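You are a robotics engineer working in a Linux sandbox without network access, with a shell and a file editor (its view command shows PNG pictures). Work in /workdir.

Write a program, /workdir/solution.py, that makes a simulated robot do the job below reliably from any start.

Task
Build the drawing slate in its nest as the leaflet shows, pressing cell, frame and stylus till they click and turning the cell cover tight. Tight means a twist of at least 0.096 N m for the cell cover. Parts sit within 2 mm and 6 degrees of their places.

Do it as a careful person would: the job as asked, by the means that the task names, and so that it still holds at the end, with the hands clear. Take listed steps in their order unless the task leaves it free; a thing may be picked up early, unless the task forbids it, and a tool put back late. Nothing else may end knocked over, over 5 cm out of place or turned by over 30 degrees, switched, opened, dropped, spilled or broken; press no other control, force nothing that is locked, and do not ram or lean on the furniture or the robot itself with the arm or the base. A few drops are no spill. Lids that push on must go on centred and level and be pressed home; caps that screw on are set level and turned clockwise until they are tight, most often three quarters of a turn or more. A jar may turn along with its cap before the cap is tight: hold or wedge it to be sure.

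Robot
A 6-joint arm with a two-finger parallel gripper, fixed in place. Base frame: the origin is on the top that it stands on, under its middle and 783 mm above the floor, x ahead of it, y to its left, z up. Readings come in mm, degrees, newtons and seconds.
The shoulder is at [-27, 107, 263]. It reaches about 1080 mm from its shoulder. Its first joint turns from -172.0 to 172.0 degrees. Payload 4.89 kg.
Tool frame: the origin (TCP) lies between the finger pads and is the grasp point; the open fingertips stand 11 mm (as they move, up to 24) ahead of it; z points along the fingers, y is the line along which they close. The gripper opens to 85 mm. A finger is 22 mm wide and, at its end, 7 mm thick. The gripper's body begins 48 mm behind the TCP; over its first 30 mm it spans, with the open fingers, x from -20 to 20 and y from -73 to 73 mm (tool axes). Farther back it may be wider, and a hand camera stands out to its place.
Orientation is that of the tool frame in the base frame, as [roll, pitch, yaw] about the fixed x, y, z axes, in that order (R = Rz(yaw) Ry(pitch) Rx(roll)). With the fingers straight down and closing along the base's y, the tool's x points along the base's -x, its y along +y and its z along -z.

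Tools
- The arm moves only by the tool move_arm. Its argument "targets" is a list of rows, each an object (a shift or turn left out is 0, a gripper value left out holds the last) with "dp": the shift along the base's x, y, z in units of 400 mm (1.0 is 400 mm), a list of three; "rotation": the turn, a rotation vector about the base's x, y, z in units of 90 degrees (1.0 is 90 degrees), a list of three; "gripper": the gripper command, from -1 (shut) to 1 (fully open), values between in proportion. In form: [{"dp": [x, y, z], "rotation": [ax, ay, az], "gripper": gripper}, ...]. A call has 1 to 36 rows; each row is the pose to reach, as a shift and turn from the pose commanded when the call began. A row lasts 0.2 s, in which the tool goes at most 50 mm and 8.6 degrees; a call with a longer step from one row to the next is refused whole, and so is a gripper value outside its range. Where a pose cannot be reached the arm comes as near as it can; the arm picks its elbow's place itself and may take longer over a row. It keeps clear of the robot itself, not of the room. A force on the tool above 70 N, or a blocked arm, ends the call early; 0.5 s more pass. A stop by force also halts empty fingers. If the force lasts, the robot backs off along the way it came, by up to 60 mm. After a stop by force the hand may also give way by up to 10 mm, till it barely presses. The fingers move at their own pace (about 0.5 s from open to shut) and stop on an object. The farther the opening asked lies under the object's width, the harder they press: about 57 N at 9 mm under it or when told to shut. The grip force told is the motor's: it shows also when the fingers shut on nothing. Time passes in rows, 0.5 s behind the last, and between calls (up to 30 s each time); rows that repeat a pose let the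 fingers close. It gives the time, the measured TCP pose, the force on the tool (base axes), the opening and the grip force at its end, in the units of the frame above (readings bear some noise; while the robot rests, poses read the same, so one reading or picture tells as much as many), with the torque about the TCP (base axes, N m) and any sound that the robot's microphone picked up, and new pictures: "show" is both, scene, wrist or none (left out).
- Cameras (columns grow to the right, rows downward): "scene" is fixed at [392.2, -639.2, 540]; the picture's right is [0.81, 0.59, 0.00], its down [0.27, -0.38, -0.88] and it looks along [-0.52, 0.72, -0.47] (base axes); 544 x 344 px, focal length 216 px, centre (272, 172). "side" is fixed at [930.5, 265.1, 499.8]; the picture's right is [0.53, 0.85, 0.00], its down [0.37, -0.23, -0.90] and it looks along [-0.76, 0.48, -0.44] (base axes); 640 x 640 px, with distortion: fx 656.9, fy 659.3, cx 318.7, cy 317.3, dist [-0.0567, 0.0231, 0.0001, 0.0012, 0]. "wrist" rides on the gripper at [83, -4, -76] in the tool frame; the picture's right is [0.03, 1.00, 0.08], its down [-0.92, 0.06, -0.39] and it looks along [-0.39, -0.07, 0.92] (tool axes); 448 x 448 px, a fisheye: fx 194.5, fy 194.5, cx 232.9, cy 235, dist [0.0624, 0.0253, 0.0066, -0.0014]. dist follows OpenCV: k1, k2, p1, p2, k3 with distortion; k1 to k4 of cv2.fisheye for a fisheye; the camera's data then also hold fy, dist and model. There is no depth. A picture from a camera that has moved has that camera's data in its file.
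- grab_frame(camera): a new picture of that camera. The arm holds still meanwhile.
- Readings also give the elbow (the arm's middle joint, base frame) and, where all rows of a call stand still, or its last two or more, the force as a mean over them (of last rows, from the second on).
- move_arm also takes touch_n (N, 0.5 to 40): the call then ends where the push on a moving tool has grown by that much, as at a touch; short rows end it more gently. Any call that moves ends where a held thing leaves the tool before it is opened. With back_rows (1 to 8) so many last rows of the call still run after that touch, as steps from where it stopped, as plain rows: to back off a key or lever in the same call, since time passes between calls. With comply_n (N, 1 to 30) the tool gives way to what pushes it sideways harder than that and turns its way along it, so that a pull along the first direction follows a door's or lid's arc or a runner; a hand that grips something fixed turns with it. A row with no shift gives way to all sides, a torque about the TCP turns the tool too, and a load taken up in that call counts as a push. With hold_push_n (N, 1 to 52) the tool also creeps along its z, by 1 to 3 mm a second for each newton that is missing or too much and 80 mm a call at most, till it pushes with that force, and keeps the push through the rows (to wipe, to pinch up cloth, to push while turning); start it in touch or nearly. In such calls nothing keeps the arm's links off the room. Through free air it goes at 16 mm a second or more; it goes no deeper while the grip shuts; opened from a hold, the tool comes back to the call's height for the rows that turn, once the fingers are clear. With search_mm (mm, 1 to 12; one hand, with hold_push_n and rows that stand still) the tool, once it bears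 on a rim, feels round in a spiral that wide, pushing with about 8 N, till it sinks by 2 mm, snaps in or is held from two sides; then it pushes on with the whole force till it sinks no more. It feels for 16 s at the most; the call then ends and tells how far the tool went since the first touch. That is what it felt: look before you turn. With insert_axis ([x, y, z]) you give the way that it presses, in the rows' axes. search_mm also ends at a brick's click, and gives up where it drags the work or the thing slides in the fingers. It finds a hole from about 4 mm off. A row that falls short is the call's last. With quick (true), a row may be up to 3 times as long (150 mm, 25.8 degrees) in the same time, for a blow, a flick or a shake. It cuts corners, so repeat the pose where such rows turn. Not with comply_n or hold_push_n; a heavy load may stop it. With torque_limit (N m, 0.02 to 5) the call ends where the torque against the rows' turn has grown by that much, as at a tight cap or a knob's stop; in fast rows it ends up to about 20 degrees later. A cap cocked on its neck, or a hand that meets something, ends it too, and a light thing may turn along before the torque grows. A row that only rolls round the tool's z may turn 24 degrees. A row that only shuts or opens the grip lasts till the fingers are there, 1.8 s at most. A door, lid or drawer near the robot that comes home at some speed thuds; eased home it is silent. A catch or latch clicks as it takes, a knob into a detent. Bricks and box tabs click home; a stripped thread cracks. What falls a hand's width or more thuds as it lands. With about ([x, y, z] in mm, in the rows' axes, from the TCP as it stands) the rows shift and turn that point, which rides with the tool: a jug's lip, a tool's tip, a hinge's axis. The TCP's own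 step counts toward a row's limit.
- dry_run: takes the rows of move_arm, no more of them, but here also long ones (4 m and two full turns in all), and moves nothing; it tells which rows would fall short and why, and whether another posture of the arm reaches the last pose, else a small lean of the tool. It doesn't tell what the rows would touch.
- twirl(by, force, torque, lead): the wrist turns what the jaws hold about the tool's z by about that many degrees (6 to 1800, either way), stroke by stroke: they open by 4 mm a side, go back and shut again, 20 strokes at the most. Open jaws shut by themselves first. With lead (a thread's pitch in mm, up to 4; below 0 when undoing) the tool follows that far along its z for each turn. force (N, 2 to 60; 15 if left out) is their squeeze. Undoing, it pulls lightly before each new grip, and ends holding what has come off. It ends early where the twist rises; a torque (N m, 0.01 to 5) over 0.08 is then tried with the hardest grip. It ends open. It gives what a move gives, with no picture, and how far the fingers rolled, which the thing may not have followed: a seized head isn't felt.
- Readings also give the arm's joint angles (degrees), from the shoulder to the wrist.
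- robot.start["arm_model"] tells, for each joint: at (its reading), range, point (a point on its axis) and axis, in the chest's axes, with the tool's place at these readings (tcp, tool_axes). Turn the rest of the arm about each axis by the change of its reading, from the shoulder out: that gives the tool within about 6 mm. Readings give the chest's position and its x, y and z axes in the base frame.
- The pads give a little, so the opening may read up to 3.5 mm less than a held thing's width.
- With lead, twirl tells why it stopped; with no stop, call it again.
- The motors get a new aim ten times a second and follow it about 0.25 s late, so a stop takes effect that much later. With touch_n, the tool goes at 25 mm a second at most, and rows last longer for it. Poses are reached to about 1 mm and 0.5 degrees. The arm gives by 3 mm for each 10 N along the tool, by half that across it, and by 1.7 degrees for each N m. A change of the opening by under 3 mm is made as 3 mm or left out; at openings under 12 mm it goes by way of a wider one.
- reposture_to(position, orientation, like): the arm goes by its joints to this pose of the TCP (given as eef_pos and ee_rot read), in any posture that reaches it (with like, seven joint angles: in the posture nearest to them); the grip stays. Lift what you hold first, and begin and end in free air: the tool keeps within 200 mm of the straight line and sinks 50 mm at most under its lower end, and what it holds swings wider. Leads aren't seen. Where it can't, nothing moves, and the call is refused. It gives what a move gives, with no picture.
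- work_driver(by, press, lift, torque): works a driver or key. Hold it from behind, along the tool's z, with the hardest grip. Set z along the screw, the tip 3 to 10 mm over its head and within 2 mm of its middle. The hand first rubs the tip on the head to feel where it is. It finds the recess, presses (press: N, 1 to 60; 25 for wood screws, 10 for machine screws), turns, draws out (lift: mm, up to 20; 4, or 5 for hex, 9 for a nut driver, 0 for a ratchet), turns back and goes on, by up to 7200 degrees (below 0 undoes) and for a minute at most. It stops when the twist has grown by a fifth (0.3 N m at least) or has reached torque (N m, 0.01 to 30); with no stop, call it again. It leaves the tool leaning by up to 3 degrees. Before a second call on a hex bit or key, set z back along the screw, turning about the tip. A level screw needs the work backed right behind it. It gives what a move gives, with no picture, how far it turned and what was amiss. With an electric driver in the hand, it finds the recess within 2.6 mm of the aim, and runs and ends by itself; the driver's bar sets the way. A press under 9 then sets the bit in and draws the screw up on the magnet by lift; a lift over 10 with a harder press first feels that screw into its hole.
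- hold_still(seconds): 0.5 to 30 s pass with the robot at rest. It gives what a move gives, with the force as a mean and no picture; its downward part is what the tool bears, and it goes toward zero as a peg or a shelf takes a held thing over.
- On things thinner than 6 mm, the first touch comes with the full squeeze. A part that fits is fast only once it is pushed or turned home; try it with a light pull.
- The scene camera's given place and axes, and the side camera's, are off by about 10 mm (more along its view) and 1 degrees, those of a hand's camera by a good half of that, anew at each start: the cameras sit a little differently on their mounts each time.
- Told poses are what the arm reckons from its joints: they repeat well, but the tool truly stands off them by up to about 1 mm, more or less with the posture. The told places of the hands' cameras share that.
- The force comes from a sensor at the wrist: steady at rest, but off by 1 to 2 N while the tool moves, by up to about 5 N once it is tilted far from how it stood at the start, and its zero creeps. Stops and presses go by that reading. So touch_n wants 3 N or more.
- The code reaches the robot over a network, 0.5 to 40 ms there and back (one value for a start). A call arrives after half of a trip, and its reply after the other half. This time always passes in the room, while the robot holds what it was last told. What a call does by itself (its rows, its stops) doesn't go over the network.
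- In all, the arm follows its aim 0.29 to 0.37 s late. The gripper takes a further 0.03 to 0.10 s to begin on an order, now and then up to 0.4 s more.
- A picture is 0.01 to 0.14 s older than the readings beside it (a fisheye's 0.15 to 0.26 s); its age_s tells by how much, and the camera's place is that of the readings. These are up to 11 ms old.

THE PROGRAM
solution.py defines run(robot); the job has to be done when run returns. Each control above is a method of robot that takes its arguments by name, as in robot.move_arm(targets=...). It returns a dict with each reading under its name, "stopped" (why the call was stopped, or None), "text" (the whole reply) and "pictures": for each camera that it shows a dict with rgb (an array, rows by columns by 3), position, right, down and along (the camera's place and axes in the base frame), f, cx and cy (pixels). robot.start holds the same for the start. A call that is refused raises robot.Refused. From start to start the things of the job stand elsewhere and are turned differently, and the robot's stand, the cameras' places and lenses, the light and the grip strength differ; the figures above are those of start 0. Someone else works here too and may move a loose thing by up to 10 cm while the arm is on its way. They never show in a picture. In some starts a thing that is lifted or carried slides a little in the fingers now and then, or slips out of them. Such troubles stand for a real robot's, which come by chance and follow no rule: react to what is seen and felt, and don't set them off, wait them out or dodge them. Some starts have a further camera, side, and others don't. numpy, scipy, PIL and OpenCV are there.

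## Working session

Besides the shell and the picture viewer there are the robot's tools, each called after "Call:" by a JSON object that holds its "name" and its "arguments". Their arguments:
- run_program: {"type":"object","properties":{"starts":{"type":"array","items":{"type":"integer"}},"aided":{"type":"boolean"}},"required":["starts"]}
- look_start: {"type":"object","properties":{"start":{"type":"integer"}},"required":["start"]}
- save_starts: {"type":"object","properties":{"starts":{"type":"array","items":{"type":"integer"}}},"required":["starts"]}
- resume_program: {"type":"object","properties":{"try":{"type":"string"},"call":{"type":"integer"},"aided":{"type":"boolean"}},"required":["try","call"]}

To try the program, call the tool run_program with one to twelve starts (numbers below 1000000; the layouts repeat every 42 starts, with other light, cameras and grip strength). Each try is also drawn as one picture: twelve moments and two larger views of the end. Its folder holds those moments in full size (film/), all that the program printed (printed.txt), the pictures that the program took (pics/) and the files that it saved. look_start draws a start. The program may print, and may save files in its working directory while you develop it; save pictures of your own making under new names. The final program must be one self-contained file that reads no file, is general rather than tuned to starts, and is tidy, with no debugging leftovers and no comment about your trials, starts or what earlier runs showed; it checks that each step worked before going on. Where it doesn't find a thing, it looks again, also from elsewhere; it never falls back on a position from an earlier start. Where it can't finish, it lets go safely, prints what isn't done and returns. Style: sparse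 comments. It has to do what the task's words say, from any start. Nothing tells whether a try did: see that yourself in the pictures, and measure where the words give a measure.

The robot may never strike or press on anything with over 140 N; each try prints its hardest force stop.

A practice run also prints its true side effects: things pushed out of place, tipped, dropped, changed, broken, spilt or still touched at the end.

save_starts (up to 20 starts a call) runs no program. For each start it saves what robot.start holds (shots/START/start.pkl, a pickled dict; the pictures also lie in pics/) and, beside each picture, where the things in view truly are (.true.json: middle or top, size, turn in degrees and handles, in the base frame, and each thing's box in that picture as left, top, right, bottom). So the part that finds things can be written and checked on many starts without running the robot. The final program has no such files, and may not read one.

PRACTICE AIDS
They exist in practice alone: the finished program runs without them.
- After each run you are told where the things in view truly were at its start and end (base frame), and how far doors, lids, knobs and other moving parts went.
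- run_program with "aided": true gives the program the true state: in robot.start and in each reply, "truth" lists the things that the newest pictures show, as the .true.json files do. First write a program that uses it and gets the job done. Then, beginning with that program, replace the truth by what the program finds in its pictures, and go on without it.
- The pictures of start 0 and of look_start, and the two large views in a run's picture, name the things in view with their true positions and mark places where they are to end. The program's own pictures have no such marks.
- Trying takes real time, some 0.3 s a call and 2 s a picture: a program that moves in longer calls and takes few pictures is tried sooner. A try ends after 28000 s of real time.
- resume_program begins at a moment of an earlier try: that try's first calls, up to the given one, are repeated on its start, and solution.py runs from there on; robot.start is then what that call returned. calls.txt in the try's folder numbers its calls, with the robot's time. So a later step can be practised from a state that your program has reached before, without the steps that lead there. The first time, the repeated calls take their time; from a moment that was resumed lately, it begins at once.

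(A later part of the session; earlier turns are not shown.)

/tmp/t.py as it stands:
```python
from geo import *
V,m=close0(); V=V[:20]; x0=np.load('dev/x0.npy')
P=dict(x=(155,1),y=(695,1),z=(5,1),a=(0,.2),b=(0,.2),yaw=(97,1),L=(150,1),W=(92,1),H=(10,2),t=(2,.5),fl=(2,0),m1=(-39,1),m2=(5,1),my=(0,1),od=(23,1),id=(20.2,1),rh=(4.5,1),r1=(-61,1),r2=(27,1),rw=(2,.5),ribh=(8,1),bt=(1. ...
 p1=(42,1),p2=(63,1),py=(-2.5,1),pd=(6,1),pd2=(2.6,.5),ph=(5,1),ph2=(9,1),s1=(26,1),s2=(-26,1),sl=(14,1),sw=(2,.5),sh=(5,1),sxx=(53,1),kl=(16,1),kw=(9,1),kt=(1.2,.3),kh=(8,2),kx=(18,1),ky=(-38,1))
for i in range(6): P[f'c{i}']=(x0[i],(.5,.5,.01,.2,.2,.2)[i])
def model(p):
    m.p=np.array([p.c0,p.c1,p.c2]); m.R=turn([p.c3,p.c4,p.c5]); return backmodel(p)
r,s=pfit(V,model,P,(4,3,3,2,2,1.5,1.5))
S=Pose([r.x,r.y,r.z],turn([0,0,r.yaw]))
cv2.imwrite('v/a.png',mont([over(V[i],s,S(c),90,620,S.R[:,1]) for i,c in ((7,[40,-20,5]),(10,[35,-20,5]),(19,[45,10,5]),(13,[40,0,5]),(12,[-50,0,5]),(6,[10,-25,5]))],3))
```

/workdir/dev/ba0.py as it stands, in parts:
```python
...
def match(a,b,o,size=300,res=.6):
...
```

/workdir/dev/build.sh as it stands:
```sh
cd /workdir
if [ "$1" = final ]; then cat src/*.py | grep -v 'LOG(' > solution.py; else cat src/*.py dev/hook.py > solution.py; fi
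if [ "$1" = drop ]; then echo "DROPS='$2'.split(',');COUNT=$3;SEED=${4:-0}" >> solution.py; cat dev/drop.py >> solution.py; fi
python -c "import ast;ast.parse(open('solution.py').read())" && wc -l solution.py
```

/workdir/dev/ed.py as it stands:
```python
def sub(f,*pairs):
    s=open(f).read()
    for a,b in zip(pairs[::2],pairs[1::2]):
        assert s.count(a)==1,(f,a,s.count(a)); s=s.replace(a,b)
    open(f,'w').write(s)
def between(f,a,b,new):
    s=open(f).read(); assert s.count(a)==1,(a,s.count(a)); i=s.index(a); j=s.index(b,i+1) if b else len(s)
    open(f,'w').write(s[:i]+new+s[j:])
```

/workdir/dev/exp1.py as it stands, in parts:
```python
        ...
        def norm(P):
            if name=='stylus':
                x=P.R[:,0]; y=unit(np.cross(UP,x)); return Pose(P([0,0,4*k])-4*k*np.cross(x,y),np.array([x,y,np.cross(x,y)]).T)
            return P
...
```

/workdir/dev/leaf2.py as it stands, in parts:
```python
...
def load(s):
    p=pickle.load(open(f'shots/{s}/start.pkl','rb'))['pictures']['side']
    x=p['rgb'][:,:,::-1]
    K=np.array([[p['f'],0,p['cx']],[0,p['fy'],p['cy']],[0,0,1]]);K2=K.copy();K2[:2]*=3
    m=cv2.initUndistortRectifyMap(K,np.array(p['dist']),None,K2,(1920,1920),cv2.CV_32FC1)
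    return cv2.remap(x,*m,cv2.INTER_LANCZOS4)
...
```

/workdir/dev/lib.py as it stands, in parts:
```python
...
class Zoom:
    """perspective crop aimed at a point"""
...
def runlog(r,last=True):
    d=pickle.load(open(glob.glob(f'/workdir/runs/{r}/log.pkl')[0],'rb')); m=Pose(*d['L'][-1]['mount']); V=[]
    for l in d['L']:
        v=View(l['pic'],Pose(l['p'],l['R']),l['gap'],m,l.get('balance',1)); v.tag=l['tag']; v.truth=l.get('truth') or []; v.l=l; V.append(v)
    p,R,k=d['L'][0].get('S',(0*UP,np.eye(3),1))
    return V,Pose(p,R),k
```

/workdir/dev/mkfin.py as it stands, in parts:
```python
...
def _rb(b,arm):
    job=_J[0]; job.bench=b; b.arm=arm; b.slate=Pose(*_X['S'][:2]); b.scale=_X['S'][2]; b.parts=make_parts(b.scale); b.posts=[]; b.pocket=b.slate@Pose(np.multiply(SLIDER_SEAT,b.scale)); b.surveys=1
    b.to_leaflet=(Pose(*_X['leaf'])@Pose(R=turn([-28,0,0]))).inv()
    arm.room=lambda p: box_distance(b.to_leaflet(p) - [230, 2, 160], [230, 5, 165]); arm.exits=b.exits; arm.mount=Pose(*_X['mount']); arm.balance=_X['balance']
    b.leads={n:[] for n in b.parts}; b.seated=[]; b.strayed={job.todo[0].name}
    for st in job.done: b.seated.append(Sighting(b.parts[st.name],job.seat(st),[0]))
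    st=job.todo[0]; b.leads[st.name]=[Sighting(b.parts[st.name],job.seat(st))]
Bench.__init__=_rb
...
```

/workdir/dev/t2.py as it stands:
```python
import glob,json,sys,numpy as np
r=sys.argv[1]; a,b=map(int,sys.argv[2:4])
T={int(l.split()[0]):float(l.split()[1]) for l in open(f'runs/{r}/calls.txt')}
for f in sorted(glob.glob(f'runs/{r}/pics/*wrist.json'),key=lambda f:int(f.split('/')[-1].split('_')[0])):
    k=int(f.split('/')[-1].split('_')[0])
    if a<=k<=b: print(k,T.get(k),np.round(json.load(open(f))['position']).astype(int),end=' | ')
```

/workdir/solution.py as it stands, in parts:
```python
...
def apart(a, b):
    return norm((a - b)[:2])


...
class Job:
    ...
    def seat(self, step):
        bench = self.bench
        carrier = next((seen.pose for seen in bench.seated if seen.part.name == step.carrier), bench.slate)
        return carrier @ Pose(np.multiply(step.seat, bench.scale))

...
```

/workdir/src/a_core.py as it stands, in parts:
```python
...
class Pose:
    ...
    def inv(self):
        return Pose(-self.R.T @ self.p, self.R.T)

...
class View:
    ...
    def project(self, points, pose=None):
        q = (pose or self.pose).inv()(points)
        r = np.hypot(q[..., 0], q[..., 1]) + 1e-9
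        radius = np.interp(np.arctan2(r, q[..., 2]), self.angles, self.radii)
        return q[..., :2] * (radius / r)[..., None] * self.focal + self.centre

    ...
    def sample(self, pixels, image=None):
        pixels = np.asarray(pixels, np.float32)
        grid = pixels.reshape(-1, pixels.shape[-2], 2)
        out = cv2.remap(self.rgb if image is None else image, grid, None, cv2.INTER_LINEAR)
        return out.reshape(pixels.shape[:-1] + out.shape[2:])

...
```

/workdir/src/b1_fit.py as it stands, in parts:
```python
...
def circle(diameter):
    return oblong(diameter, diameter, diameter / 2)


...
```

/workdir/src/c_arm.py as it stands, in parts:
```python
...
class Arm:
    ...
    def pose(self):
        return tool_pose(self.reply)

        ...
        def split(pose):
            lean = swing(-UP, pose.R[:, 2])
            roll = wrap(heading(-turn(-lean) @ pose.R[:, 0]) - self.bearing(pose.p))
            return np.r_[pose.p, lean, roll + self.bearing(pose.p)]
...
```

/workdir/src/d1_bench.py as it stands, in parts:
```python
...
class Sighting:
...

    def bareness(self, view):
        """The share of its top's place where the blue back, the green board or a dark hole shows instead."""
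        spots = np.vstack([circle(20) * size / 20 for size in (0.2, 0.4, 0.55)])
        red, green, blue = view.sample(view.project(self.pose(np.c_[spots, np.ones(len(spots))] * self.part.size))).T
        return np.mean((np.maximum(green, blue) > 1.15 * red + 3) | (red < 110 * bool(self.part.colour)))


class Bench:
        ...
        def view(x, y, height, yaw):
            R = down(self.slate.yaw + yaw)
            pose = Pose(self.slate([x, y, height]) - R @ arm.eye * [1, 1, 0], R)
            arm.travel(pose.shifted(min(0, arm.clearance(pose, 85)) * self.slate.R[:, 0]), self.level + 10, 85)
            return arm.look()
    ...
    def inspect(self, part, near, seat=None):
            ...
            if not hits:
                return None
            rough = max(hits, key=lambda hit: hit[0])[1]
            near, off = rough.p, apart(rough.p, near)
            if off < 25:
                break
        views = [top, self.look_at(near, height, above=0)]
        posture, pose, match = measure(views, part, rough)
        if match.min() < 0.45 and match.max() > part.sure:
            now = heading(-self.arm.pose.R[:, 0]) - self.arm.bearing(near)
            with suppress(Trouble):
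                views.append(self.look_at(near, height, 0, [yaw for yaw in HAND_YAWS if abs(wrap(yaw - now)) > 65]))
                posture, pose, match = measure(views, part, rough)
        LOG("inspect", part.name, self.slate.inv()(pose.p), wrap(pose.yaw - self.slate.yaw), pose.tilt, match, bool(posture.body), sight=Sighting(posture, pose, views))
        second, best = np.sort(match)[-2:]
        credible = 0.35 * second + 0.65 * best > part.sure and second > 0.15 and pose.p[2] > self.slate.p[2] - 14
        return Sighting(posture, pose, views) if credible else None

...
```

```bash
cd /workdir && sed -i '1a import builtins; builtins.LOG=lambda *a,**k:0' dev/t.py && time python dev/t.py 2>&1 | grep -v '^board' | tail -50
```

```text
66
((137, 140), 1, [916.0, 59.0, 4.0], 0, True, [0.72, 0.63])
((140, 142), 1, [916.0, 59.0, 4.0], 0, True, [0.66, 0.76])
((187, 189), 1, [916.0, 59.0, 4.0], 0, True, [0.75, 0.62])
((256, 258), 1, [916.0, 59.0, 4.0], 0, True, [0.7, 0.75])
((260, 263), 1, [916.0, 59.0, 3.0], 0, True, [0.72, 0.69])
((263, 265), 1, [916.0, 59.0, 3.0], 0, True, [0.68, 0.72])
((263, 265), 2, [924.0, 40.0, 0.0], 0, False, [0.37, 0.47])
((265, 267), 1, [916.0, 59.0, 4.0], 0, True, [0.69, 0.63])
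((280, 282), 1, [916.0, 59.0, 3.0], 0, True, [0.64, 0.75])
((333, 335), 1, [916.0, 59.0, 4.0], 0, True, [0.76, 0.65])
((335, 337), 1, [916.0, 59.0, 3.0], 0, True, [0.72, 0.7])
((388, 390), 1, [916.0, 59.0, 3.0], 0, True, [0.73, 0.65])
((390, 392), 1, [916.0, 59.0, 3.0], 0, True, [0.65, 0.77])
((452, 454), 1, [916.0, 59.0, 4.0], 0, True, [0.65, 0.72])
((456, 458), 1, [916.0, 59.0, 4.0], 0, True, [0.78, 0.72])
((458, 460), 1, [916.0, 59.0, 4.0], 0, True, [0.61, 0.72])
((460, 462), 1, [916.0, 59.0, 4.0], 0, True, [0.71, 0.59])
((464, 466), 1, [916.0, 60.0, 4.0], 0, True, [0.71, 0.69])
((468, 470), 1, [916.0, 60.0, 3.0], 0, True, [0.64, 0.78])
((522, 524), 1, [916.0, 59.0, 4.0], 0, True, [0.7, 0.72])
((532, 534), 1, [916.0, 59.0, 4.0], 0, True, [0.76, 0.71])
((534, 536), 1, [916.0, 59.0, 3.0], 0, True, [0.72, 0.75])
((536, 538), 1, [916.0, 59.0, 4.0], 0, True, [0.7, 0.72])
((586, 588), 0, [921.0, 39.0, -1.0], 51, False, [0.53, 0.57])
((586, 588), 1, [916.0, 59.0, 4.0], 0, True, [0.71, 0.7])
((588, 590), 1, [916.0, 59.0, 4.0], 0, True, [0.64, 0.75])
((650, 652), 1, [916.0, 59.0, 4.0], 0, True, [0.75, 0.66])
((652, 654), 1, [916.0, 59.0, 4.0], 0, True, [0.65, 0.73])
((654, 656), 1, [916.0, 59.0, 4.0], 0, True, [0.72, 0.67])
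((708, 710), 1, [916.0, 59.0, 4.0], 0, True, [0.77, 0.72])
((718, 720), 1, [916.0, 59.0, 4.0], 0, True, [0.74, 0.57])
real	4m34.299s
user	8m25.852s
sys	0m16.990s
```

```bash
cd /workdir && cat > dev/e.py <<'E'
from ed import *
sub('src/d1_bench.py','''        credible = 0.35 * second + 0.65 * best > part.sure and second > 0.15 and pose.p[2] > self.slate.p[2] - 14
''','''        x, y, z = self.slate.inv()(pose.p)
        buried = z < (-2 if abs(x) < 75 and abs(y) < 46 else -14)
        credible = 0.35 * second + 0.65 * best > part.sure and second > 0.15 and not buried
''')
E
python dev/e.py; sh dev/build.sh; python dev/mkfin.py 126_start16804 12 1 2; sed -n '76,112p' runs/126_start16804/calls.txt | tr '\n' '|'; python dev/t2.py 126_start16804 74 116
```

```text
1886 solution.py
76 147.9 s move_arm|77 149.6 s move_arm|78 151.4 s move_arm|79 153.1 s move_arm|80 155.2 s move_arm|81 156.8 s move_arm|82 158.5 s move_arm|83 162.1 s move_arm|84 163.6 s move_arm|85 164.5 s move_arm|86 167.3 s move_arm|87 167.4 s grab_frame|88 169.9 s move_arm|89 170.0 s grab_frame|90 173.3 s move_arm|91 173.3 s grab_frame|92 176.0 s move_arm|93 176.1 s grab_frame|94 179.3 s move_arm|95 179.3 s grab_frame|96 182.3 s move_arm|97 182.3 s grab_frame|98 185.3 s move_arm|99 185.4 s grab_frame|100 188.2 s move_arm|101 188.2 s grab_frame|102 191.0 s move_arm|103 191.0 s grab_frame|104 194.2 s move_arm|105 194.2 s grab_frame|106 196.8 s move_arm|107 196.8 s grab_frame|108 199.8 s move_arm|109 199.8 s grab_frame|110 204.4 s move_arm|111 204.5 s grab_frame|112 207.2 s move_arm|76 147.9 [756 158 132] | 78 151.4 [672 149 132] | 90 173.3 [926  33 131] | 92 176.0 [846  58 131] | 96 182.3 [898 112 127] | 110 204.4 [876  84 132] | 112 207.2 [876  84 131] | 115 209.9 [912  60 132] | 
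```

```bash
cd /workdir && sed -n '55,76p' runs/126_start16809/calls.txt | tr '\n' '|'; python dev/t2.py 126_start16809 0 60; python - <<'E'
import cv2,numpy as np
ims=[cv2.imread(f'runs/126_start16809/pics/{n:03d}_wrist.png') for n in (49,51,55,75,84,86)]
cv2.imwrite('v/a.png',np.vstack([np.hstack(ims[:3]),np.hstack(ims[3:])]))
E
```

```text
55 108.7 s move_arm|56 111.0 s move_arm|57 112.8 s move_arm|58 114.5 s move_arm|59 116.2 s move_arm|60 116.2 s grab_frame|61 118.7 s move_arm|62 119.9 s move_arm|63 121.5 s move_arm|64 123.4 s move_arm|65 124.8 s move_arm|66 127.1 s move_arm|67 127.1 s grab_frame|68 129.8 s move_arm|69 129.8 s grab_frame|70 131.6 s move_arm|71 133.7 s move_arm|72 136.4 s move_arm|73 138.3 s move_arm|74 140.2 s move_arm|75 141.2 s move_arm|76 142.6 s move_arm|0 None [134 437 369] | 2 3.2 [244 478 382] | 6 12.8 [ 57 684 198] | 9 16.9 [ 14 738 138] | 11 21.1 [ 38 677 138] | 14 30.6 [ 73 734 138] | 23 47.0 [-37 710 117] | 27 52.1 [ 39 684 117] | 29 54.6 [119 699 116] | 32 59.7 [ 12 724 189] | 34 62.2 [ -2 546 191] | 36 65.3 [ -4 386 191] | 39 82.0 [157 394 191] | 41 86.5 [183 592 191] | 44 91.2 [204 741 191] | 46 94.6 [236 889 191] | 49 99.8 [197 747 126] | 51 103.6 [191 669 126] | 55 108.7 [143 690 121] | 
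```

View /workdir/v/a.png

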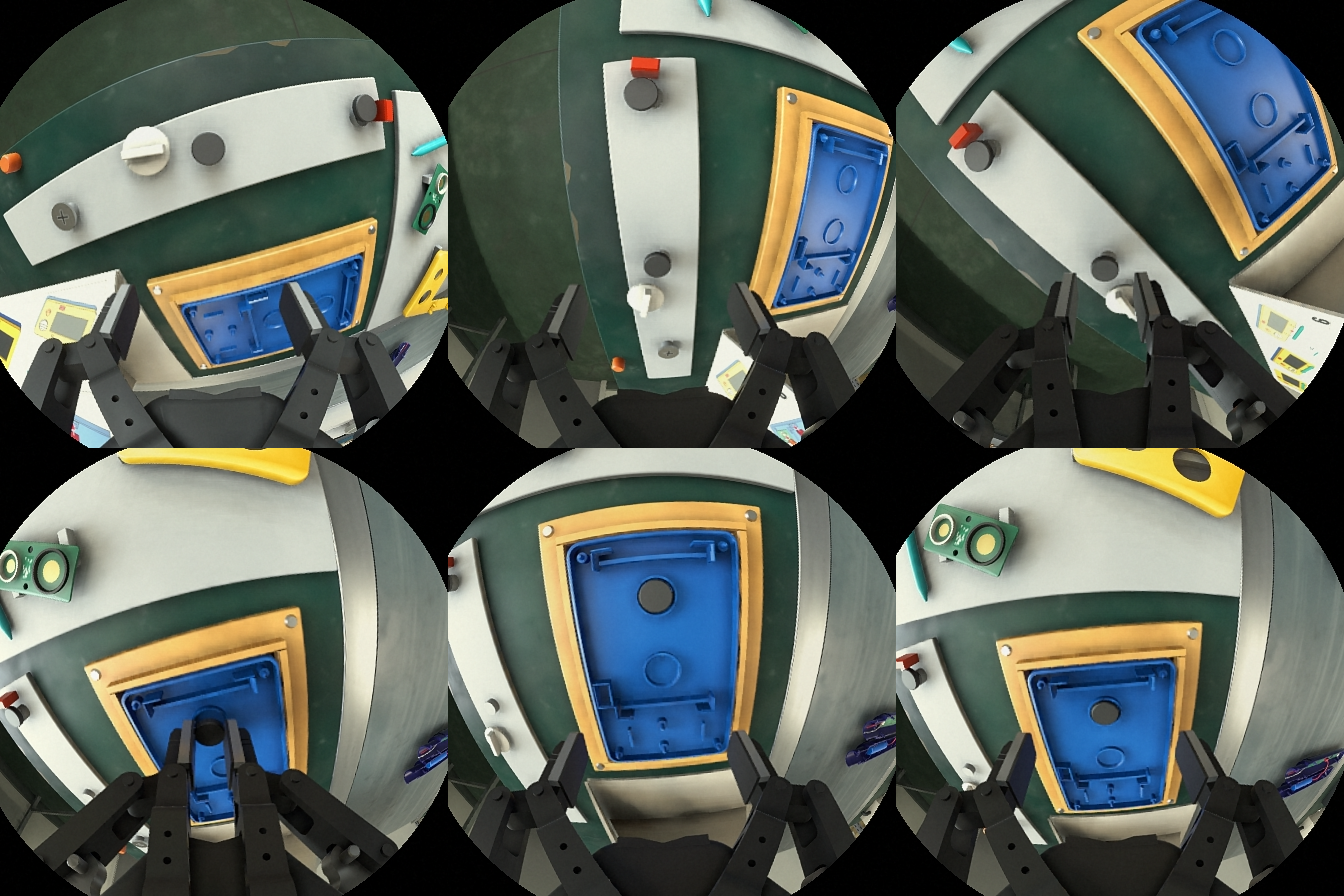

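```bash
cd /workdir && cat > dev/t2.py <<'E'
# RUN picA picB: picture number = call number, time, camera place
import glob,json,sys,numpy as np
r=sys.argv[1]; a,b=map(int,sys.argv[2:4])
G=[(int(l.split()[0]),float(l.split()[1])) for l in open(f'runs/{r}/calls.txt') if 'grab' in l]
F=sorted(glob.glob(f'runs/{r}/pics/*wrist.json'),key=lambda f:int(f.split('/')[-1].split('_')[0]))[1:]
print(len(G),len(F))
for g,f in zip(G,F):
    k=int(f.split('/')[-1].split('_')[0])
    if a<=k<=b: print(f'p{k}=c{g[0]}',g[1],np.round(json.load(open(f))['position']).astype(int),end=' | ')
E
python dev/t2.py 126_start16809 40 200; echo; python dev/t2.py 126_start16804 74 118; python - <<'E'
import cv2,numpy as np,glob
N=sorted(int(f.split('/')[-1].split('_')[0]) for f in glob.glob('runs/126_start16809/pics/*wrist.png'))
N=[n for n in N if 97<=n][:8]; print(N)
ims=[cv2.resize(cv2.imread(f'runs/126_start16809/pics/{n:03d}_wrist.png')[90:350,100:360],(350,350)) for n in N]
cv2.imwrite('v/a.png',np.vstack([np.hstack(ims[:4]),np.hstack(ims[4:])]))
E
```

```text
95 95
p41=c33 59.8 [183 592 191] | p44=c35 62.2 [204 741 191] | p46=c37 65.3 [236 889 191] | p49=c39 82.0 [197 747 126] | p51=c41 86.5 [191 669 126] | p55=c44 91.2 [143 690 121] | p75=c60 116.2 [ 16 617 112] | p84=c67 127.1 [ 40 691 125] | p86=c69 129.8 [ 29 614 125] | p97=c78 145.3 [123 547 125] | p99=c80 148.3 [199 641 126] | p101=c82 151.2 [164 565 125] | p105=c85 155.2 [175 588 140] | p115=c94 168.9 [195 637 125] | p117=c96 171.7 [171 564 125] | p121=c99 176.4 [120 601 102] | p135=c111 197.4 [ 16 717 125] | p137=c113 200.2 [-33 655 125] | p141=c116 205.2 [-64 716 118] | p155=c129 229.9 [ 39 660 111] | p163=c136 241.8 [ 44 737 124] | p166=c138 245.6 [ 53 658 125] | p176=c147 261.3 [101 558 128] | p178=c149 265.9 [ 80 483 128] | p181=c152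 271.3 [ 56 492 114] | p191=c161 286.8 [ 42 707 109] | p199=c168 301.9 [ 47 788 128] | 
475 475
p76=c59 116.5 [756 158 132] | p78=c61 119.5 [672 149 132] | p90=c70 136.9 [926  33 131] | p92=c72 141.1 [846  58 131] | p96=c75 146.1 [898 112 127] | p110=c87 167.4 [876  84 132] | p112=c89 170.0 [876  84 131] | p115=c91 173.3 [912  60 132] | p117=c93 176.1 [868  97 132] | [97, 99, 101, 105, 115, 117, 121, 135]
```

View /workdir/v/a.png

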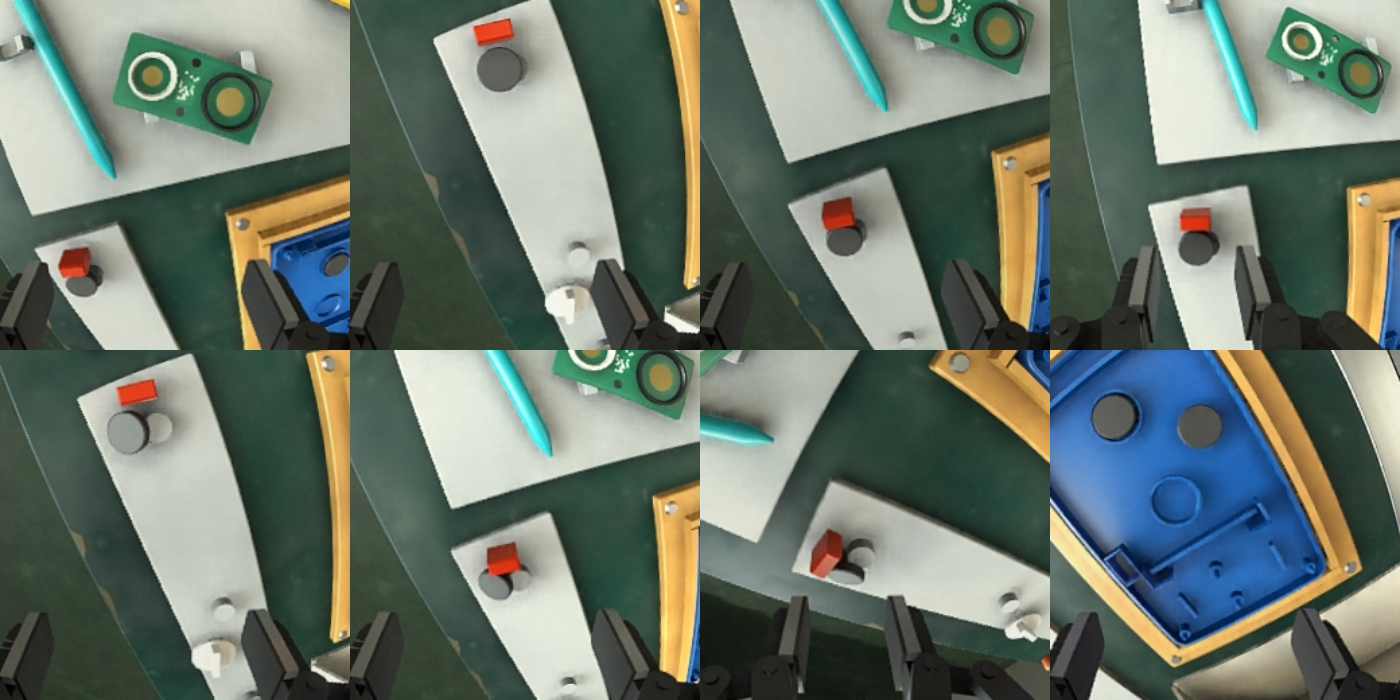

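Call:
{"name": "resume_program", "arguments": {"try": "126_start16804", "call": 86}}

```text
start 16804: the program ran to its end; ended at 337 s after 95 calls; force stops 0; side effects: none; picture: runs/127_start16804/film.png
truly, at the start (base frame, mm): round magnet middle [927.0, 32.0, 14.0], turned -176.0 degrees; round magnet middle [823.0, 24.0, 14.0], turned -158.0 degrees; slate circuit board middle [624.0, 126.0, 14.0], turned -161.0 degrees; erase key middle [808.0, 72.0, 5.0], turned 172.0 degrees; lock slider middle [694.0, 135.0, 7.0], turned -126.0 degrees; screen panel middle [517.0, 86.0, 14.0], turned -149.0 degrees; coin cell middle [725.0, 12.0, 13.0], turned 18.0 degrees; slate frame middle [538.0, 212.0, 13.0], turned 136.0 degrees; cell cover middle [961.0, -22.0, 5.0], turned 165.0 degrees; stylus middle [572.0, -54.0, 2.0], turned 0.0 degrees
truly, at the end (base frame, mm): round magnet middle [917.0, 60.0, 13.0], turned -125.0 degrees; round magnet middle [757.0, 159.0, 11.0], turned -90.0 degrees; slate circuit board middle [624.0, 126.0, 14.0], turned -161.0 degrees; erase key middle [808.0, 72.0, 5.0], turned 172.0 degrees; lock slider middle [694.0, 135.0, 7.0], turned -126.0 degrees; screen panel middle [517.0, 86.0, 14.0], turned -149.0 degrees; coin cell middle [725.0, 12.0, 13.0], turned 18.0 degrees; slate frame middle [538.0, 212.0, 13.0], turned 136.0 degrees; cell cover middle [962.0, -21.0, 5.0], turned 165.0 degrees; stylus middle [572.0, -54.0, 2.0], turned 0.0 degrees; slate back middle [796.0, 163.0, 12.0], turned 6.0 degrees; small parts board middle [850.0, 28.0, 5.0], turned 7.0 degrees; slate leaflet middle [1103.0, 204.0, 127.0], turned 1.0 degrees; slate parts board middle [545.0, 136.0, 7.0], turned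 20.0 degrees; battery middle [914.0, 480.0, 8.0], turned -179.0 degrees; front shell middle [870.0, 488.0, 8.0], turned -1.0 degrees
Trying the magnet again: the magnet is no longer there.
Stopped: 'NoneType' object is not iterable. Not done: magnet.
troubles 1
```

```bash
cd /workdir && python dev/t2.py 126_start16809 430 900; python - <<'E'
T=[(int(l.split()[0]),float(l.split()[1]),l.split()[3]) for l in open('runs/126_start16809/calls.txt')]
print(len(T))
E
cat $(ls -d runs/*16804 | tail -1)/log.txt | cut -c1-170 | tail -50
```

```text
95 95
p435=c388 722.4 [ 32 795 128] | p437=c390 725.4 [ 28 740 128] | p439=c392 730.5 [ 16 667 128] | p443=c395 737.1 [-47 749 144] | p469=c420 786.0 [ 66 761 132] | p485=c435 816.8 [ 31 789 128] | p488=c438 822.7 [-46 779 127] | p582=c529 1002.3 [158 537 146] | p584=c531 1005.0 [126 463 146] | p587=c533 1011.9 [150 616 117] | p594=c540 1027.7 [  0 638 131] | p599=c545 1037.4 [  4 716 146] | p601=c547 1039.7 [ -4 642 146] | p609=c555 1056.0 [ 65 761 131] | p625=c570 1084.4 [ 58 672 215] | 570
  179 #3 inspect magnet [ -79.18 -115.14 -7.57] 90.86 9.54 [0.29 0.5 ] True
  199 #6 inspect magnet [ 114.3 -142.48 -5.19] -5.89 0.00 [0.34 0.19] False
  257 #20 inspect magnet [-191.65 -93.73 -3.1 ] -5.87 0.00 [0.23 0.36] False
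  268 #24 inspect magnet [-179.16 12.22 -9.21] 104.12 0.00 [0.7 0.52] True
  268 #24 choose 113.55 17.31 [ 2.13 -0. 29.33] lean 12.00 yaw 89.86
  275 #25 pre [ 0.26 0.1 -0.56] [0.68 0.51 0.14]
  275 #25 TROUBLE magnet the magnet is no longer there
  294 #31 inspect magnet [-181.25 -18.08 5.38] -6.02 0.00 [0.38 0.41] False
  311 #36 inspect magnet [ 149.83 -196.55 11.43] -2.46 34.72 [0.61 0.61] False
  311 #36 choose 125.61 17.31 [-4.28 2.47 24.97] lean 6.00 yaw -30.01
  319 #37 pre [-0.02 0.17 0.21] [0.62 0.63 0.23]
```

```bash
cd /workdir; ls runs | tail -3; cat runs/127_start16804/log.txt | cut -c1-170; cat runs/127_start16804/printed.txt; ls runs/127_start16804 runs/127_start16804/pics | tr '\n' ' ' | sed 's/[0-9]*_wrist.json//g' | cut -c1-1500; cat dev/hook.py; grep -n "def runlog" -A22 dev/*.py | cut -c1-220
```

```text
126_start16814
126_start16815
127_start16804
  179 #3 inspect magnet [ -79.18 -115.14 -7.57] 90.86 9.54 [0.29 0.5 ] True
  199 #6 inspect magnet [ 114.3 -142.48 -5.19] -5.89 0.00 [0.34 0.19] False
  257 #20 inspect magnet [-191.65 -93.73 -3.1 ] -5.87 0.00 [0.23 0.36] False
  268 #24 inspect magnet [-179.16 12.22 -9.21] 104.12 0.00 [0.7 0.52] True
  268 #24 choose 113.55 17.31 [ 2.13 -0. 29.33] lean 12.00 yaw 89.86
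  275 #25 pre [ 0.26 0.1 -0.56] [0.68 0.51 0.14]
  275 #25 TROUBLE magnet the magnet is no longer there
  294 #31 inspect magnet [-181.25 -18.08 5.38] -6.02 0.00 [0.38 0.41] False
  311 #36 inspect magnet [ 149.83 -196.55 11.43] -2.46 34.72 [0.61 0.61] False
  311 #36 choose 125.61 17.31 [-4.28 2.47 24.97] lean 6.00 yaw -30.01
  319 #37 pre [-0.02 0.17 0.21] [0.62 0.63 0.23]
Trying the magnet again: the magnet is no longer there.
Stopped: 'NoneType' object is not iterable. Not done: magnet.
troubles 1
runs/127_start16804: calls.txt film film.png log.pkl log.txt pics printed.txt solution.py  runs/127_start16804/pics:  111_wrist.png  113_wrist.png  116_wrist.png  118_wrist.png  120_wrist.png  124_wrist.png  128_wrist.png  130_wrist.png  133_wrist.png  136_wrist.png  138_wrist.png  140_wrist.png  142_wrist.png  144_wrist.png  147_wrist.png  150_wrist.png  152_wrist.png  154_wrist.png  156_wrist.png  158_wrist.png  161_wrist.png  163_wrist.png  165_wrist.png  167_wrist.png  169_wrist.png  172_wrist.png  175_wrist.png  179_wrist.png  182_wrist.png  184_wrist.png  186_wrist.png  188_wrist.png  190_wrist.png  193_wrist.png  195_wrist.png  197_wrist.png  199_wrist.png  201_wrist.png  205_wrist.png  212_wrist.png  217_wrist.png 


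# ---- dev hook
import pickle,traceback
np.set_printoptions(suppress=True,precision=2,linewidth=200)
NAMES=dict(magnet='round magnet',cell='coin cell',cover='cell cover',key='erase key',slider='lock slider',stylus='stylus',board='slate circuit board',screen='screen panel',frame='slate frame')
_L=[];_T=[];_S=[];_J=[]
def _look(self):
    r=self.robot.grab_frame(camera='wrist'); pic=r['pictures']['wrist']
    _L.append(dict(tag='',pic=pic,p=self.pose.p,R=self.pose.R,gap=self.gap,truth=r.get('truth'),mount=(self.mount.p.copy(),self.mount.R.copy()),balance=self.balance))
    v=View(pic,self.pose,self.gap,self.mount,self.balance); v.i=len(_L)-1
    return v
Arm.look=_look
def LOG(*a,sight=None,shot=0):
    job=_J[0]; arm=job.arm; a=list(a)
    if shot and arm.robot.start.get('truth'): 
        arm.look(); n=job.holding; _L[-1]['tag']=n+':'+a[0]
        T=[t for t in _L[-1]['truth'] if t['name']==NAMES[n]]
        if T:
            t=min(T,key=lambda t:np.linalg.norm(t['centre']-arm.pose.p)); a+=['| hand',arm.pose.inv()(t['centre'])-[0,0,tip_length(arm.gap)],round(wrap(t['yaw']-arm.pose.yaw)),'tilt',t['tilt']]
    if sight:
        _S.append(dict(tag=a[0],name=sight.part.name,p=sight.pose.p,R=sight.pose.R,size=sight.part.size,views=[v.i for v in sight.views]))
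        T=[t for t in _L[-1]['truth'] or [] if t['name']==NAMES[sight.part.name]]
        if T:
            c=sight.pose(UP*sight.part.size[2]*(1 if sight.part.name=='frame' else .5)); t=min(T,key=lambda t:np.linalg.norm(t['centre']-c))
            a+=['| err',c-t['centre'],wrap(sight.pose.yaw-t['yaw'],sight.part.period or 1e-3),'tilt',t['tilt']]
    _T.append(f"{arm.reply['time']:5.0f} #{len(_L)-1} "+' '.join(f'{x:.2f}' if isinstance(x,float) else ' '.join(str(x).split()) for x in a))
_B=[]
def _pk(s): return dict(name=s.part.name,body=None if not s.part.body else s.part.body.R,p=s.pose.p,R=s.pose.R,views=s.views and [getattr(v,'i',v) for v in s.views])
_unc=Job.uncovered
def _u(self,name):
    seen=_unc(self,name); b=self.bench
    _B.append(dict(t=self.arm.reply['time'],seen=_pk(seen),leads={n:[_pk(s) for s in l] for n,l in b.leads.items()},seated=[_pk(s) for s in b.seated],posts=list(b.posts),leaf=(b.to_leaflet.p,b.to_leaflet.R)))
    return seen
Job.uncovered=_u
_pick=Job.pick
def _p(self,seen,*a): self.holding=seen.part.name; return _pick(self,seen,*a)
Job.pick=_p
_init=Job.__init__
def _i(self,robot): _init(self,robot); _J.append(self)
Job.__init__=_i
_C=[]
class _Spy:
    def __init__(s,r): s.r=r
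    def __getattr__(s,n): return getattr(s.r,n)
    def move_arm(s,**k):
        r=s.r.move_arm(**k); T=k.pop('targets')
        _C.append(dict({n:r.get(n) for n in ('time','eef_pos','ee_rot','ft_force','moment','finger_gap','grasp_force','stopped','heard','text')},n=len(T),last=T[-1],opt=k))
        return r
_run=run
def run(robot):
    try: _run(_Spy(robot))
    except Exception: _T.append(traceback.format_exc()); print(traceback.format_exc()[-500:])
    b=_J[0].bench
    if b: _L[0]['S']=(b.slate.p,b.slate.R,b.scale)
    pickle.dump(dict(L=_L,S=_S,C=_C,B=_B),open('log.pkl','wb')); open('log.txt','w').write('\n'.join(_T)+'\n')
    print('troubles',sum('TROUBLE' in t for t in _T))
dev/lib.py:51:def runlog(r,last=True):
dev/lib.py-52-    d=pickle.load(open(glob.glob(f'/workdir/runs/{r}/log.pkl')[0],'rb')); m=Pose(*d['L'][-1]['mount']); V=[]
dev/lib.py-53-    for l in d['L']:
dev/lib.py-54-        v=View(l['pic'],Pose(l['p'],l['R']),l['gap'],m,l.get('balance',1)); v.tag=l['tag']; v.truth=l.get('truth') or []; v.l=l; V.append(v)
dev/lib.py-55-    p,R,k=d['L'][0].get('S',(0*UP,np.eye(3),1))
dev/lib.py-56-    return V,Pose(p,R),k
```

```bash
cd /workdir && cat > dev/t.py <<'E'
from fin import *
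V,S,k=runlog('127_start16804'); d=pickle.load(open('runs/127_start16804/log.pkl','rb'))
ims=[]
for s in d['S']:
    if s['tag']=='inspect':
        for i in s['views'][:2]:
            im=Zoom(V[i],s['p']+s['R'][:,2]*s['size'][2]/2,70,230).im.copy(); cv2.putText(im,str(i),(3,14),0,.5,(0,0,255),2); ims.append(im)
cv2.imwrite('v/a.png',np.vstack([np.hstack(ims[:6]),np.hstack(ims[6:12])]))
for B in d['B']: print([np.round(S.inv()(l['p'])).tolist() for l in B['leads']['magnet']])
print([ (i,np.round(S.inv()(v.pose.p)).astype(int).tolist()) for i,v in enumerate(V)])
E
python dev/t.py
```

```text
[[-179.0, 12.0, -9.0], [302.0, -209.0, 0.0], [-336.0, 68.0, 0.0], [-83.0, -130.0, 0.0], [-94.0, -14.0, 0.0], [142.0, -205.0, 0.0], [-227.0, 138.0, -0.0], [-238.0, 28.0, 0.0]]
[[150.0, -197.0, 11.0], [-336.0, 68.0, 0.0], [-83.0, -130.0, 0.0], [-94.0, -14.0, 0.0], [142.0, -205.0, 0.0], [-227.0, 138.0, -0.0], [-238.0, 28.0, 0.0]]
[(0, [1, -4, 132]), (1, [1, -4, 132]), (2, [-117, -32, 133]), (3, [-164, -97, 133]), (4, [9, 2, 133]), (5, [105, -115, 132]), (6, [47, -94, 133]), (7, [-53, 61, 198]), (8, [-233, 61, 198]), (9, [-392, 51, 198]), (10, [-373, -109, 199]), (11, [-172, -118, 198]), (12, [-21, -128, 198]), (13, [122, -149, 198]), (14, [-172, -39, 132]), (15, [-259, -113, 133]), (16, [-171, -40, 133]), (17, [-253, -110, 133]), (18, [-170, -40, 132]), (19, [-190, -94, 133]), (20, [-267, -61, 133]), (21, [-178, 9, 133]), (22, [-91, -129, 133]), (23, [-178, 10, 132]), (24, [-260, 8, 133]), (25, [-203, 71, 143]), (26, [-179, 8, 133]), (27, [-179, 8, 132]), (28, [-110, -108, 133]), (29, [-178, 8, 133]), (30, [-210, 40, 133]), (31, [-261, 2, 132]), (32, [272, -200, 153]), (33, [272, -200, 153]), (34, [272, -200, 154]), (35, [180, -124, 133]), (36, [182, -124, 133]), (37, [64, -225, 140]),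 (38, [72, -216, 119]), (39, [-56, -22, 223])]
```

View /workdir/v/a.png

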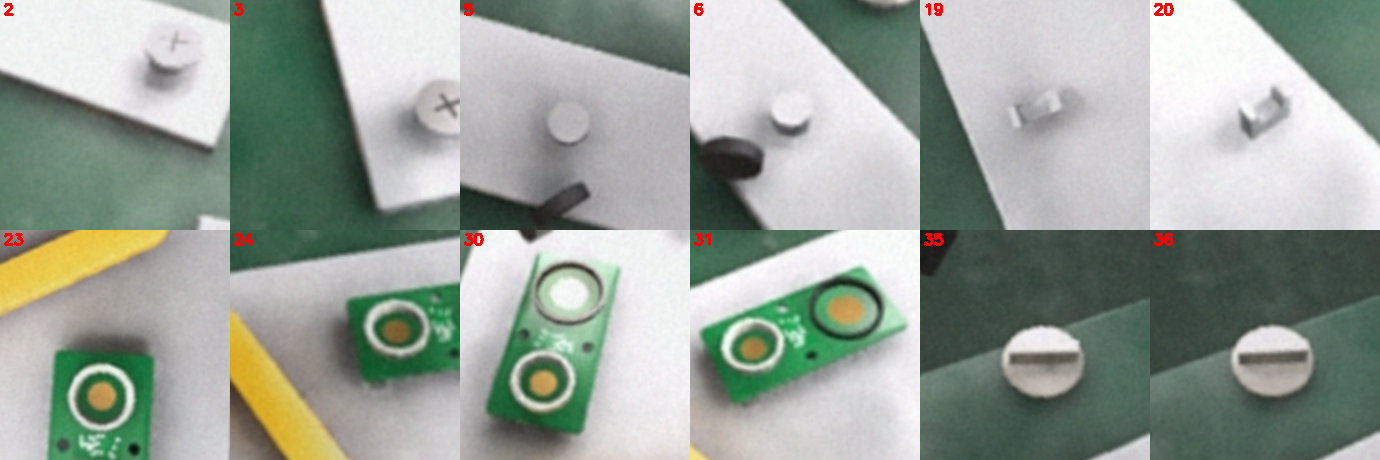

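```bash
cd /workdir; cat > dev/t.py <<'E'
from fin import *
out=[];base=[]
for f in sorted(glob.glob('runs/*/log.pkl')):
    r=f.split('/')[1]
    if int(r[:3])<80: continue
    try: V,S,k=runlog(r); d=pickle.load(open(f,'rb'))
    except Exception: continue
    for s,n in zip(d['S'],d['S'][1:]+[None]):
        if s['tag']=='inspect':
            b=norm(V[s['views'][0]].pose.p-V[s['views'][1]].pose.p); base.append((round(b),r,s['name']))
            if s['name']=='magnet':
                P=Pose(s['p'],s['R'])(np.c_[circle(9),np.full(len(circle(9)),s['size'][2]*.8)])
                v=[int(np.median(V[i].sample(V[i].project(P)).max(1))) for i in s['views']]
                out.append((min(v),v,r,s['views'][0],np.round(S.inv()(s['p'])).astype(int).tolist(),bool(n and n['tag']=='pre')))
out.sort(); print(len(out),np.percentile([o[0] for o in out],[5,50,90,95]))
for o in out[-14:]: print(o)
base.sort(); print(len(base),base[:22])
E
time python dev/t.py
```

```text
171 [ 57.5  75.   96.  102.5]
(98, [98, 108], '118_start12628', 23, [-64, -148, 5], True)
(98, [98, 133], '101_start12627', 29, [4, -1, 2], False)
(98, [99, 98], '101_start12607', 16, [25, -138, 5], True)
(99, [99, 99], '101_start12625', 26, [-38, 0, 2], False)
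(102, [119, 102], '101_start12601', 30, [3, 0, 4], False)
(103, [129, 103], '101_start12601', 22, [-38, 0, 4], False)
(105, [105, 105], '118_start12600', 23, [-73, -157, 6], True)
(107, [146, 107], '088_start8409', 26, [-84, -165, 1], True)
(110, [110, 111], '088_start8403', 19, [-36, -1, 2], False)
(116, [116, 131], '101_start12601', 16, [20, -144, 5], True)
(151, [151, 171], '127_start16804', 19, [-192, -94, -3], False)
(151, [193, 151], '127_start16804', 30, [-181, -18, 5], False)
(179, [179, 228], '127_start16804', 5, [114, -142, -5], False)
(231, [239, 231], '127_start16804', 35, [150, -197, 11], True)
1081 [(2, '127_start16804', 'magnet'), (27, '118_start12613', 'cover'), (40, '086_start8405', 'frame'), (50, '080_start8405', 'stylus'), (57, '118_start12620', 'cover'), (59, '088_start8405', 'key'), (61, '118_start12622', 'key'), (62, '127_start16804', 'magnet'), (63, '127_start16804', 'magnet'), (65, '118_start12622', 'key'), (66, '088_start8426', 'slider'), (66, '101_start12639', 'key'), (66, '112_start12616', 'key'), (66, '114_start8434', 'key'), (67, '101_start12615', 'slider'), (67, '101_start12639', 'slider'), (67, '111_start12616', 'key'), (68, '101_start12625', 'magnet'), (69, '118_start12631', 'key'), (70, '088_start8403', 'slider'), (70, '118_start12623', 'cover'), (70, '118_start12623', 'magnet')]
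real	2m14.617s
user	2m1.685s
sys	0m10.250s
```

```bash
cd /workdir && cat > dev/e.py <<'E'
from ed import *
sub('src/d1_bench.py','''        x, y, z = self.slate.inv()(pose.p)
        buried = z < (-2 if abs(x) < 75 and abs(y) < 46 else -14)
        credible = 0.35 * second + 0.65 * best > part.sure and second > 0.15 and not buried
        return Sighting(posture, pose, views) if credible else None
''','''        credible = 0.35 * second + 0.65 * best > part.sure and second > 0.15 and pose.p[2] > self.slate.p[2] - 14
        seen = Sighting(posture, pose, views)
        too_pale = part.name == "magnet" and min(np.median(seen.face(view)) for view in views) > 160
        return seen if credible and not too_pale else None
''','''        if match.min() < 0.45 and match.max() > part.sure:
''','''        if match.max() > part.sure and (match.min() < 0.45 or apart(top.pose.p, views[1].pose.p) < 20):
''','''    def bareness(self, view):
        """The share of its top's place where the blue back, the green board or a dark hole shows instead."""
        spots = np.vstack([circle(20) * size / 20 for size in (0.2, 0.4, 0.55)])
        red, green, blue = view.sample(view.project(self.pose(np.c_[spots, np.ones(len(spots))] * self.part.size))).T
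''','''    def face(self, view):
        spots = np.vstack([circle(20) * size / 20 for size in (0.2, 0.4, 0.55)])
        return view.sample(view.project(self.pose(np.c_[spots, np.ones(len(spots))] * self.part.size)))

    def bareness(self, view):
        """The share of its top's place where the blue back, the green board or a dark hole shows instead."""
        red, green, blue = self.face(view).T
''')
E
python dev/e.py; sh dev/build.sh; python dev/mkfin.py 126_start16804 12 1 2; python - <<'E'
s=open('solution.py').read()
s=s.replace("b.leads[st.name]=[Sighting(b.parts[st.name],job.seat(st))]","b.leads[st.name]=[Sighting(b.parts[st.name],Pose([876,84,b.slate.p[2]]))]")
open('solution.py','w').write(s)
E
grep -n "too_pale" solution.py
```

```text
1889 solution.py
1164:        too_pale = part.name == "magnet" and min(np.median(seen.face(view)) for view in views) > 160
1165:        return seen if credible and not too_pale else None
```

Call:
{"name": "resume_program", "arguments": {"try": "126_start16804", "call": 86, "aided": true}}

```text
start 16804: the program ran to its end; ended at 279 s after 69 calls; force stops 0; side effects: none; picture: runs/128_start16804/film.png
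truly, at the start (base frame, mm): round magnet middle [927.0, 32.0, 14.0], turned -176.0 degrees; round magnet middle [823.0, 24.0, 14.0], turned -158.0 degrees; slate circuit board middle [624.0, 126.0, 14.0], turned -161.0 degrees; erase key middle [808.0, 72.0, 5.0], turned 172.0 degrees; lock slider middle [694.0, 135.0, 7.0], turned -126.0 degrees; screen panel middle [517.0, 86.0, 14.0], turned -149.0 degrees; coin cell middle [725.0, 12.0, 13.0], turned 18.0 degrees; slate frame middle [538.0, 212.0, 13.0], turned 136.0 degrees; cell cover middle [961.0, -22.0, 5.0], turned 165.0 degrees; stylus middle [572.0, -54.0, 2.0], turned 0.0 degrees
truly, at the end (base frame, mm): round magnet middle [800.0, 163.0, 11.0], turned 153.0 degrees; round magnet middle [758.0, 159.0, 11.0], turned -91.0 degrees; slate circuit board middle [624.0, 126.0, 14.0], turned -161.0 degrees; erase key middle [808.0, 72.0, 5.0], turned 172.0 degrees; lock slider middle [694.0, 135.0, 7.0], turned -126.0 degrees; screen panel middle [517.0, 86.0, 14.0], turned -149.0 degrees; coin cell middle [725.0, 12.0, 13.0], turned 18.0 degrees; slate frame middle [538.0, 212.0, 13.0], turned 136.0 degrees; cell cover middle [961.0, -22.0, 5.0], turned 165.0 degrees; stylus middle [572.0, -54.0, 2.0], turned 0.0 degrees; slate back middle [796.0, 163.0, 12.0], turned 6.0 degrees; small parts board middle [850.0, 28.0, 5.0], turned 7.0 degrees; slate parts board middle [545.0, 136.0, 7.0], turned 20.0 degrees; slate leaflet middle [1103.0, 204.0, 127.0], turned 1.0 degrees; toy handle number two middle [589.0, 429.0, 4.0], turned -170.0 degrees; battery middle [914.0, 480.0, 8.0], turned -179.0 degrees
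troubles 0
```

```bash
cd /workdir && cat $(ls -d runs/*16804 | tail -1)/log.txt | cut -c1-170 | tail -50
```

```text
  179 #3 inspect magnet [ 109.61 -115.47 -1.28] 139.68 0.00 [0.63 0.76] True | err [-0.8 -0.58 -0.27] -89.44 tilt 90
  179 #3 choose 11.65 17.31 [ 1.05 -0. 28.59] lean 6.00 yaw -89.89
  183 #4 pre [ 0.11 0.25 -0.44] [0.58 0.69 0.66] | err [-0.69 -0.33 -0.7 ] -89.87 tilt 90
  195 #5 grip [-0.06 0. 0.33] -0.11 16.90 | hand [-3.44 0.61 -5.73] 90 tilt 90
  204 #6 shelved [-0.13 0.1 0.36] | hand [-2.54 0.37 -5.64] 46 tilt 35
  216 #8 inspect magnet [-15.39 19.62 1.81] -5.79 0.00 [0.81 0.88] False | err [ 0.03 -0.01 -1.26] 0.00 tilt 0
  216 #8 choose 35.26 17.31 [-1.55 5.8 24.56] lean 0.00 yaw -60.00
  222 #9 pre [ 0.04 0.01 -0.04] [0.78 0.89 0.88] | err [ 0.07 -0. -1.3 ] -0.00 tilt 0
  228 #9 touched -0.05
  232 #10 grip [-0.12 0. -0.35] -0.11 16.90 | hand [-6.16 0.47 -3.18] 29 tilt 0
  236 #11 carried -0.11 | hand [-6.66 0.27 -3.26] 29 tilt 1
  243 #12 poke 0 0 [ 0. -0.25 -2.22] slid 0.00
  254 #14 inspect magnet [ 4. -1.46 0.73] -5.94 0.00 [0.46 0.68] False | err [-0.53 -0.99 -2.36] 0.00 tilt 0
  254 #14 CHECK magnet [ 0.15 -1.46 -1.62] -5.94 0.14
  264 #14 press magnet -0.27
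  266 #14 HEIGHT magnet -0.37 
```

```bash
cd /workdir; sh dev/build.sh; python dev/mkfin.py 126_start16813 7 9; python dev/t2.py 126_start16813 520 700; wc -l runs/126_start16813/calls.txt
```

```text
1889 solution.py
134 134
p534=c482 929.3 [ 276 -440  146] | p536=c484 932.0 [ 220 -377  146] | p538=c486 936.4 [ 323 -372  146] | p540=c488 940.6 [ 626 -452  194] | p542=c490 943.2 [ 506 -318  194] | p544=c492 945.6 [ 392 -205  194] | p546=c494 948.0 [ 286 -326  193] | p548=c496 950.7 [ 413 -482  193] | p550=c498 953.1 [ 505 -600  194] | p552=c500 956.5 [ 589 -726  194] | p554=c502 960.1 [ 334 -454  146] | p556=c504 963.2 [ 351 -370  145] | p558=c506 969.9 [ 374 -529  114] | p568=c515 985.0 [ 333 -455  146] | p570=c517 988.4 [ 372 -377  146] | p572=c519 994.8 [ 370 -519  114] | p580=c527 1008.3 [ 333 -454  146] | p582=c529 1013.0 [ 308 -371  145] | p584=c531 1020.4 [ 381 -539  113] | p592=c538 1032.5 [ 333 -453  146] | p594=c540 1035.2 [ 405 -408  146] | p596=c542 1040.7 [ 375 -527  115] | p603=c549 1052.4 [ 332 -454  146] | p605=c551 1054.6 [ 414 -429  145] | p607=c553 1059.8 [ 380 -536  115] | p614=c560 1071.7 [ 333 -453  145] | p616=c562 1074.4 [ 404 -408  146] | p619=c564 1080.2 [ 370 -517  114] | p632=c577 1102.2 [ 332 -453  146] | p634=c579 1106.5 [ 330 -367  146] | p636=c581 1113.6 [ 376 -529  114] | p645=c590 1129.0 [ 332 -454  146] | p647=c592 1133.3 [ 329 -368  146] | p650=c594 1140.4 [ 370 -519  114] | p659=c603 1155.8 [ 333 -454  146] | p661=c605 1158.1 [ 413 -429  146] | p663=c607 1163.2 [ 381 -537  115] | p677=c621 1187.0 [ 332 -454  146] | p679=c623 1191.2 [ 330 -368  146] | p681=c625 1198.3 [ 376 -529  113] | p689=c632 1210.2 [ 332 -454  146] | p691=c634 1214.4 [ 330 -368  145] | p693=c636 1221.5 [ 371 -520  113] | p700=c643 1233.2 [ 332 -454  146] | 695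 runs/126_start16813/calls.txt
```

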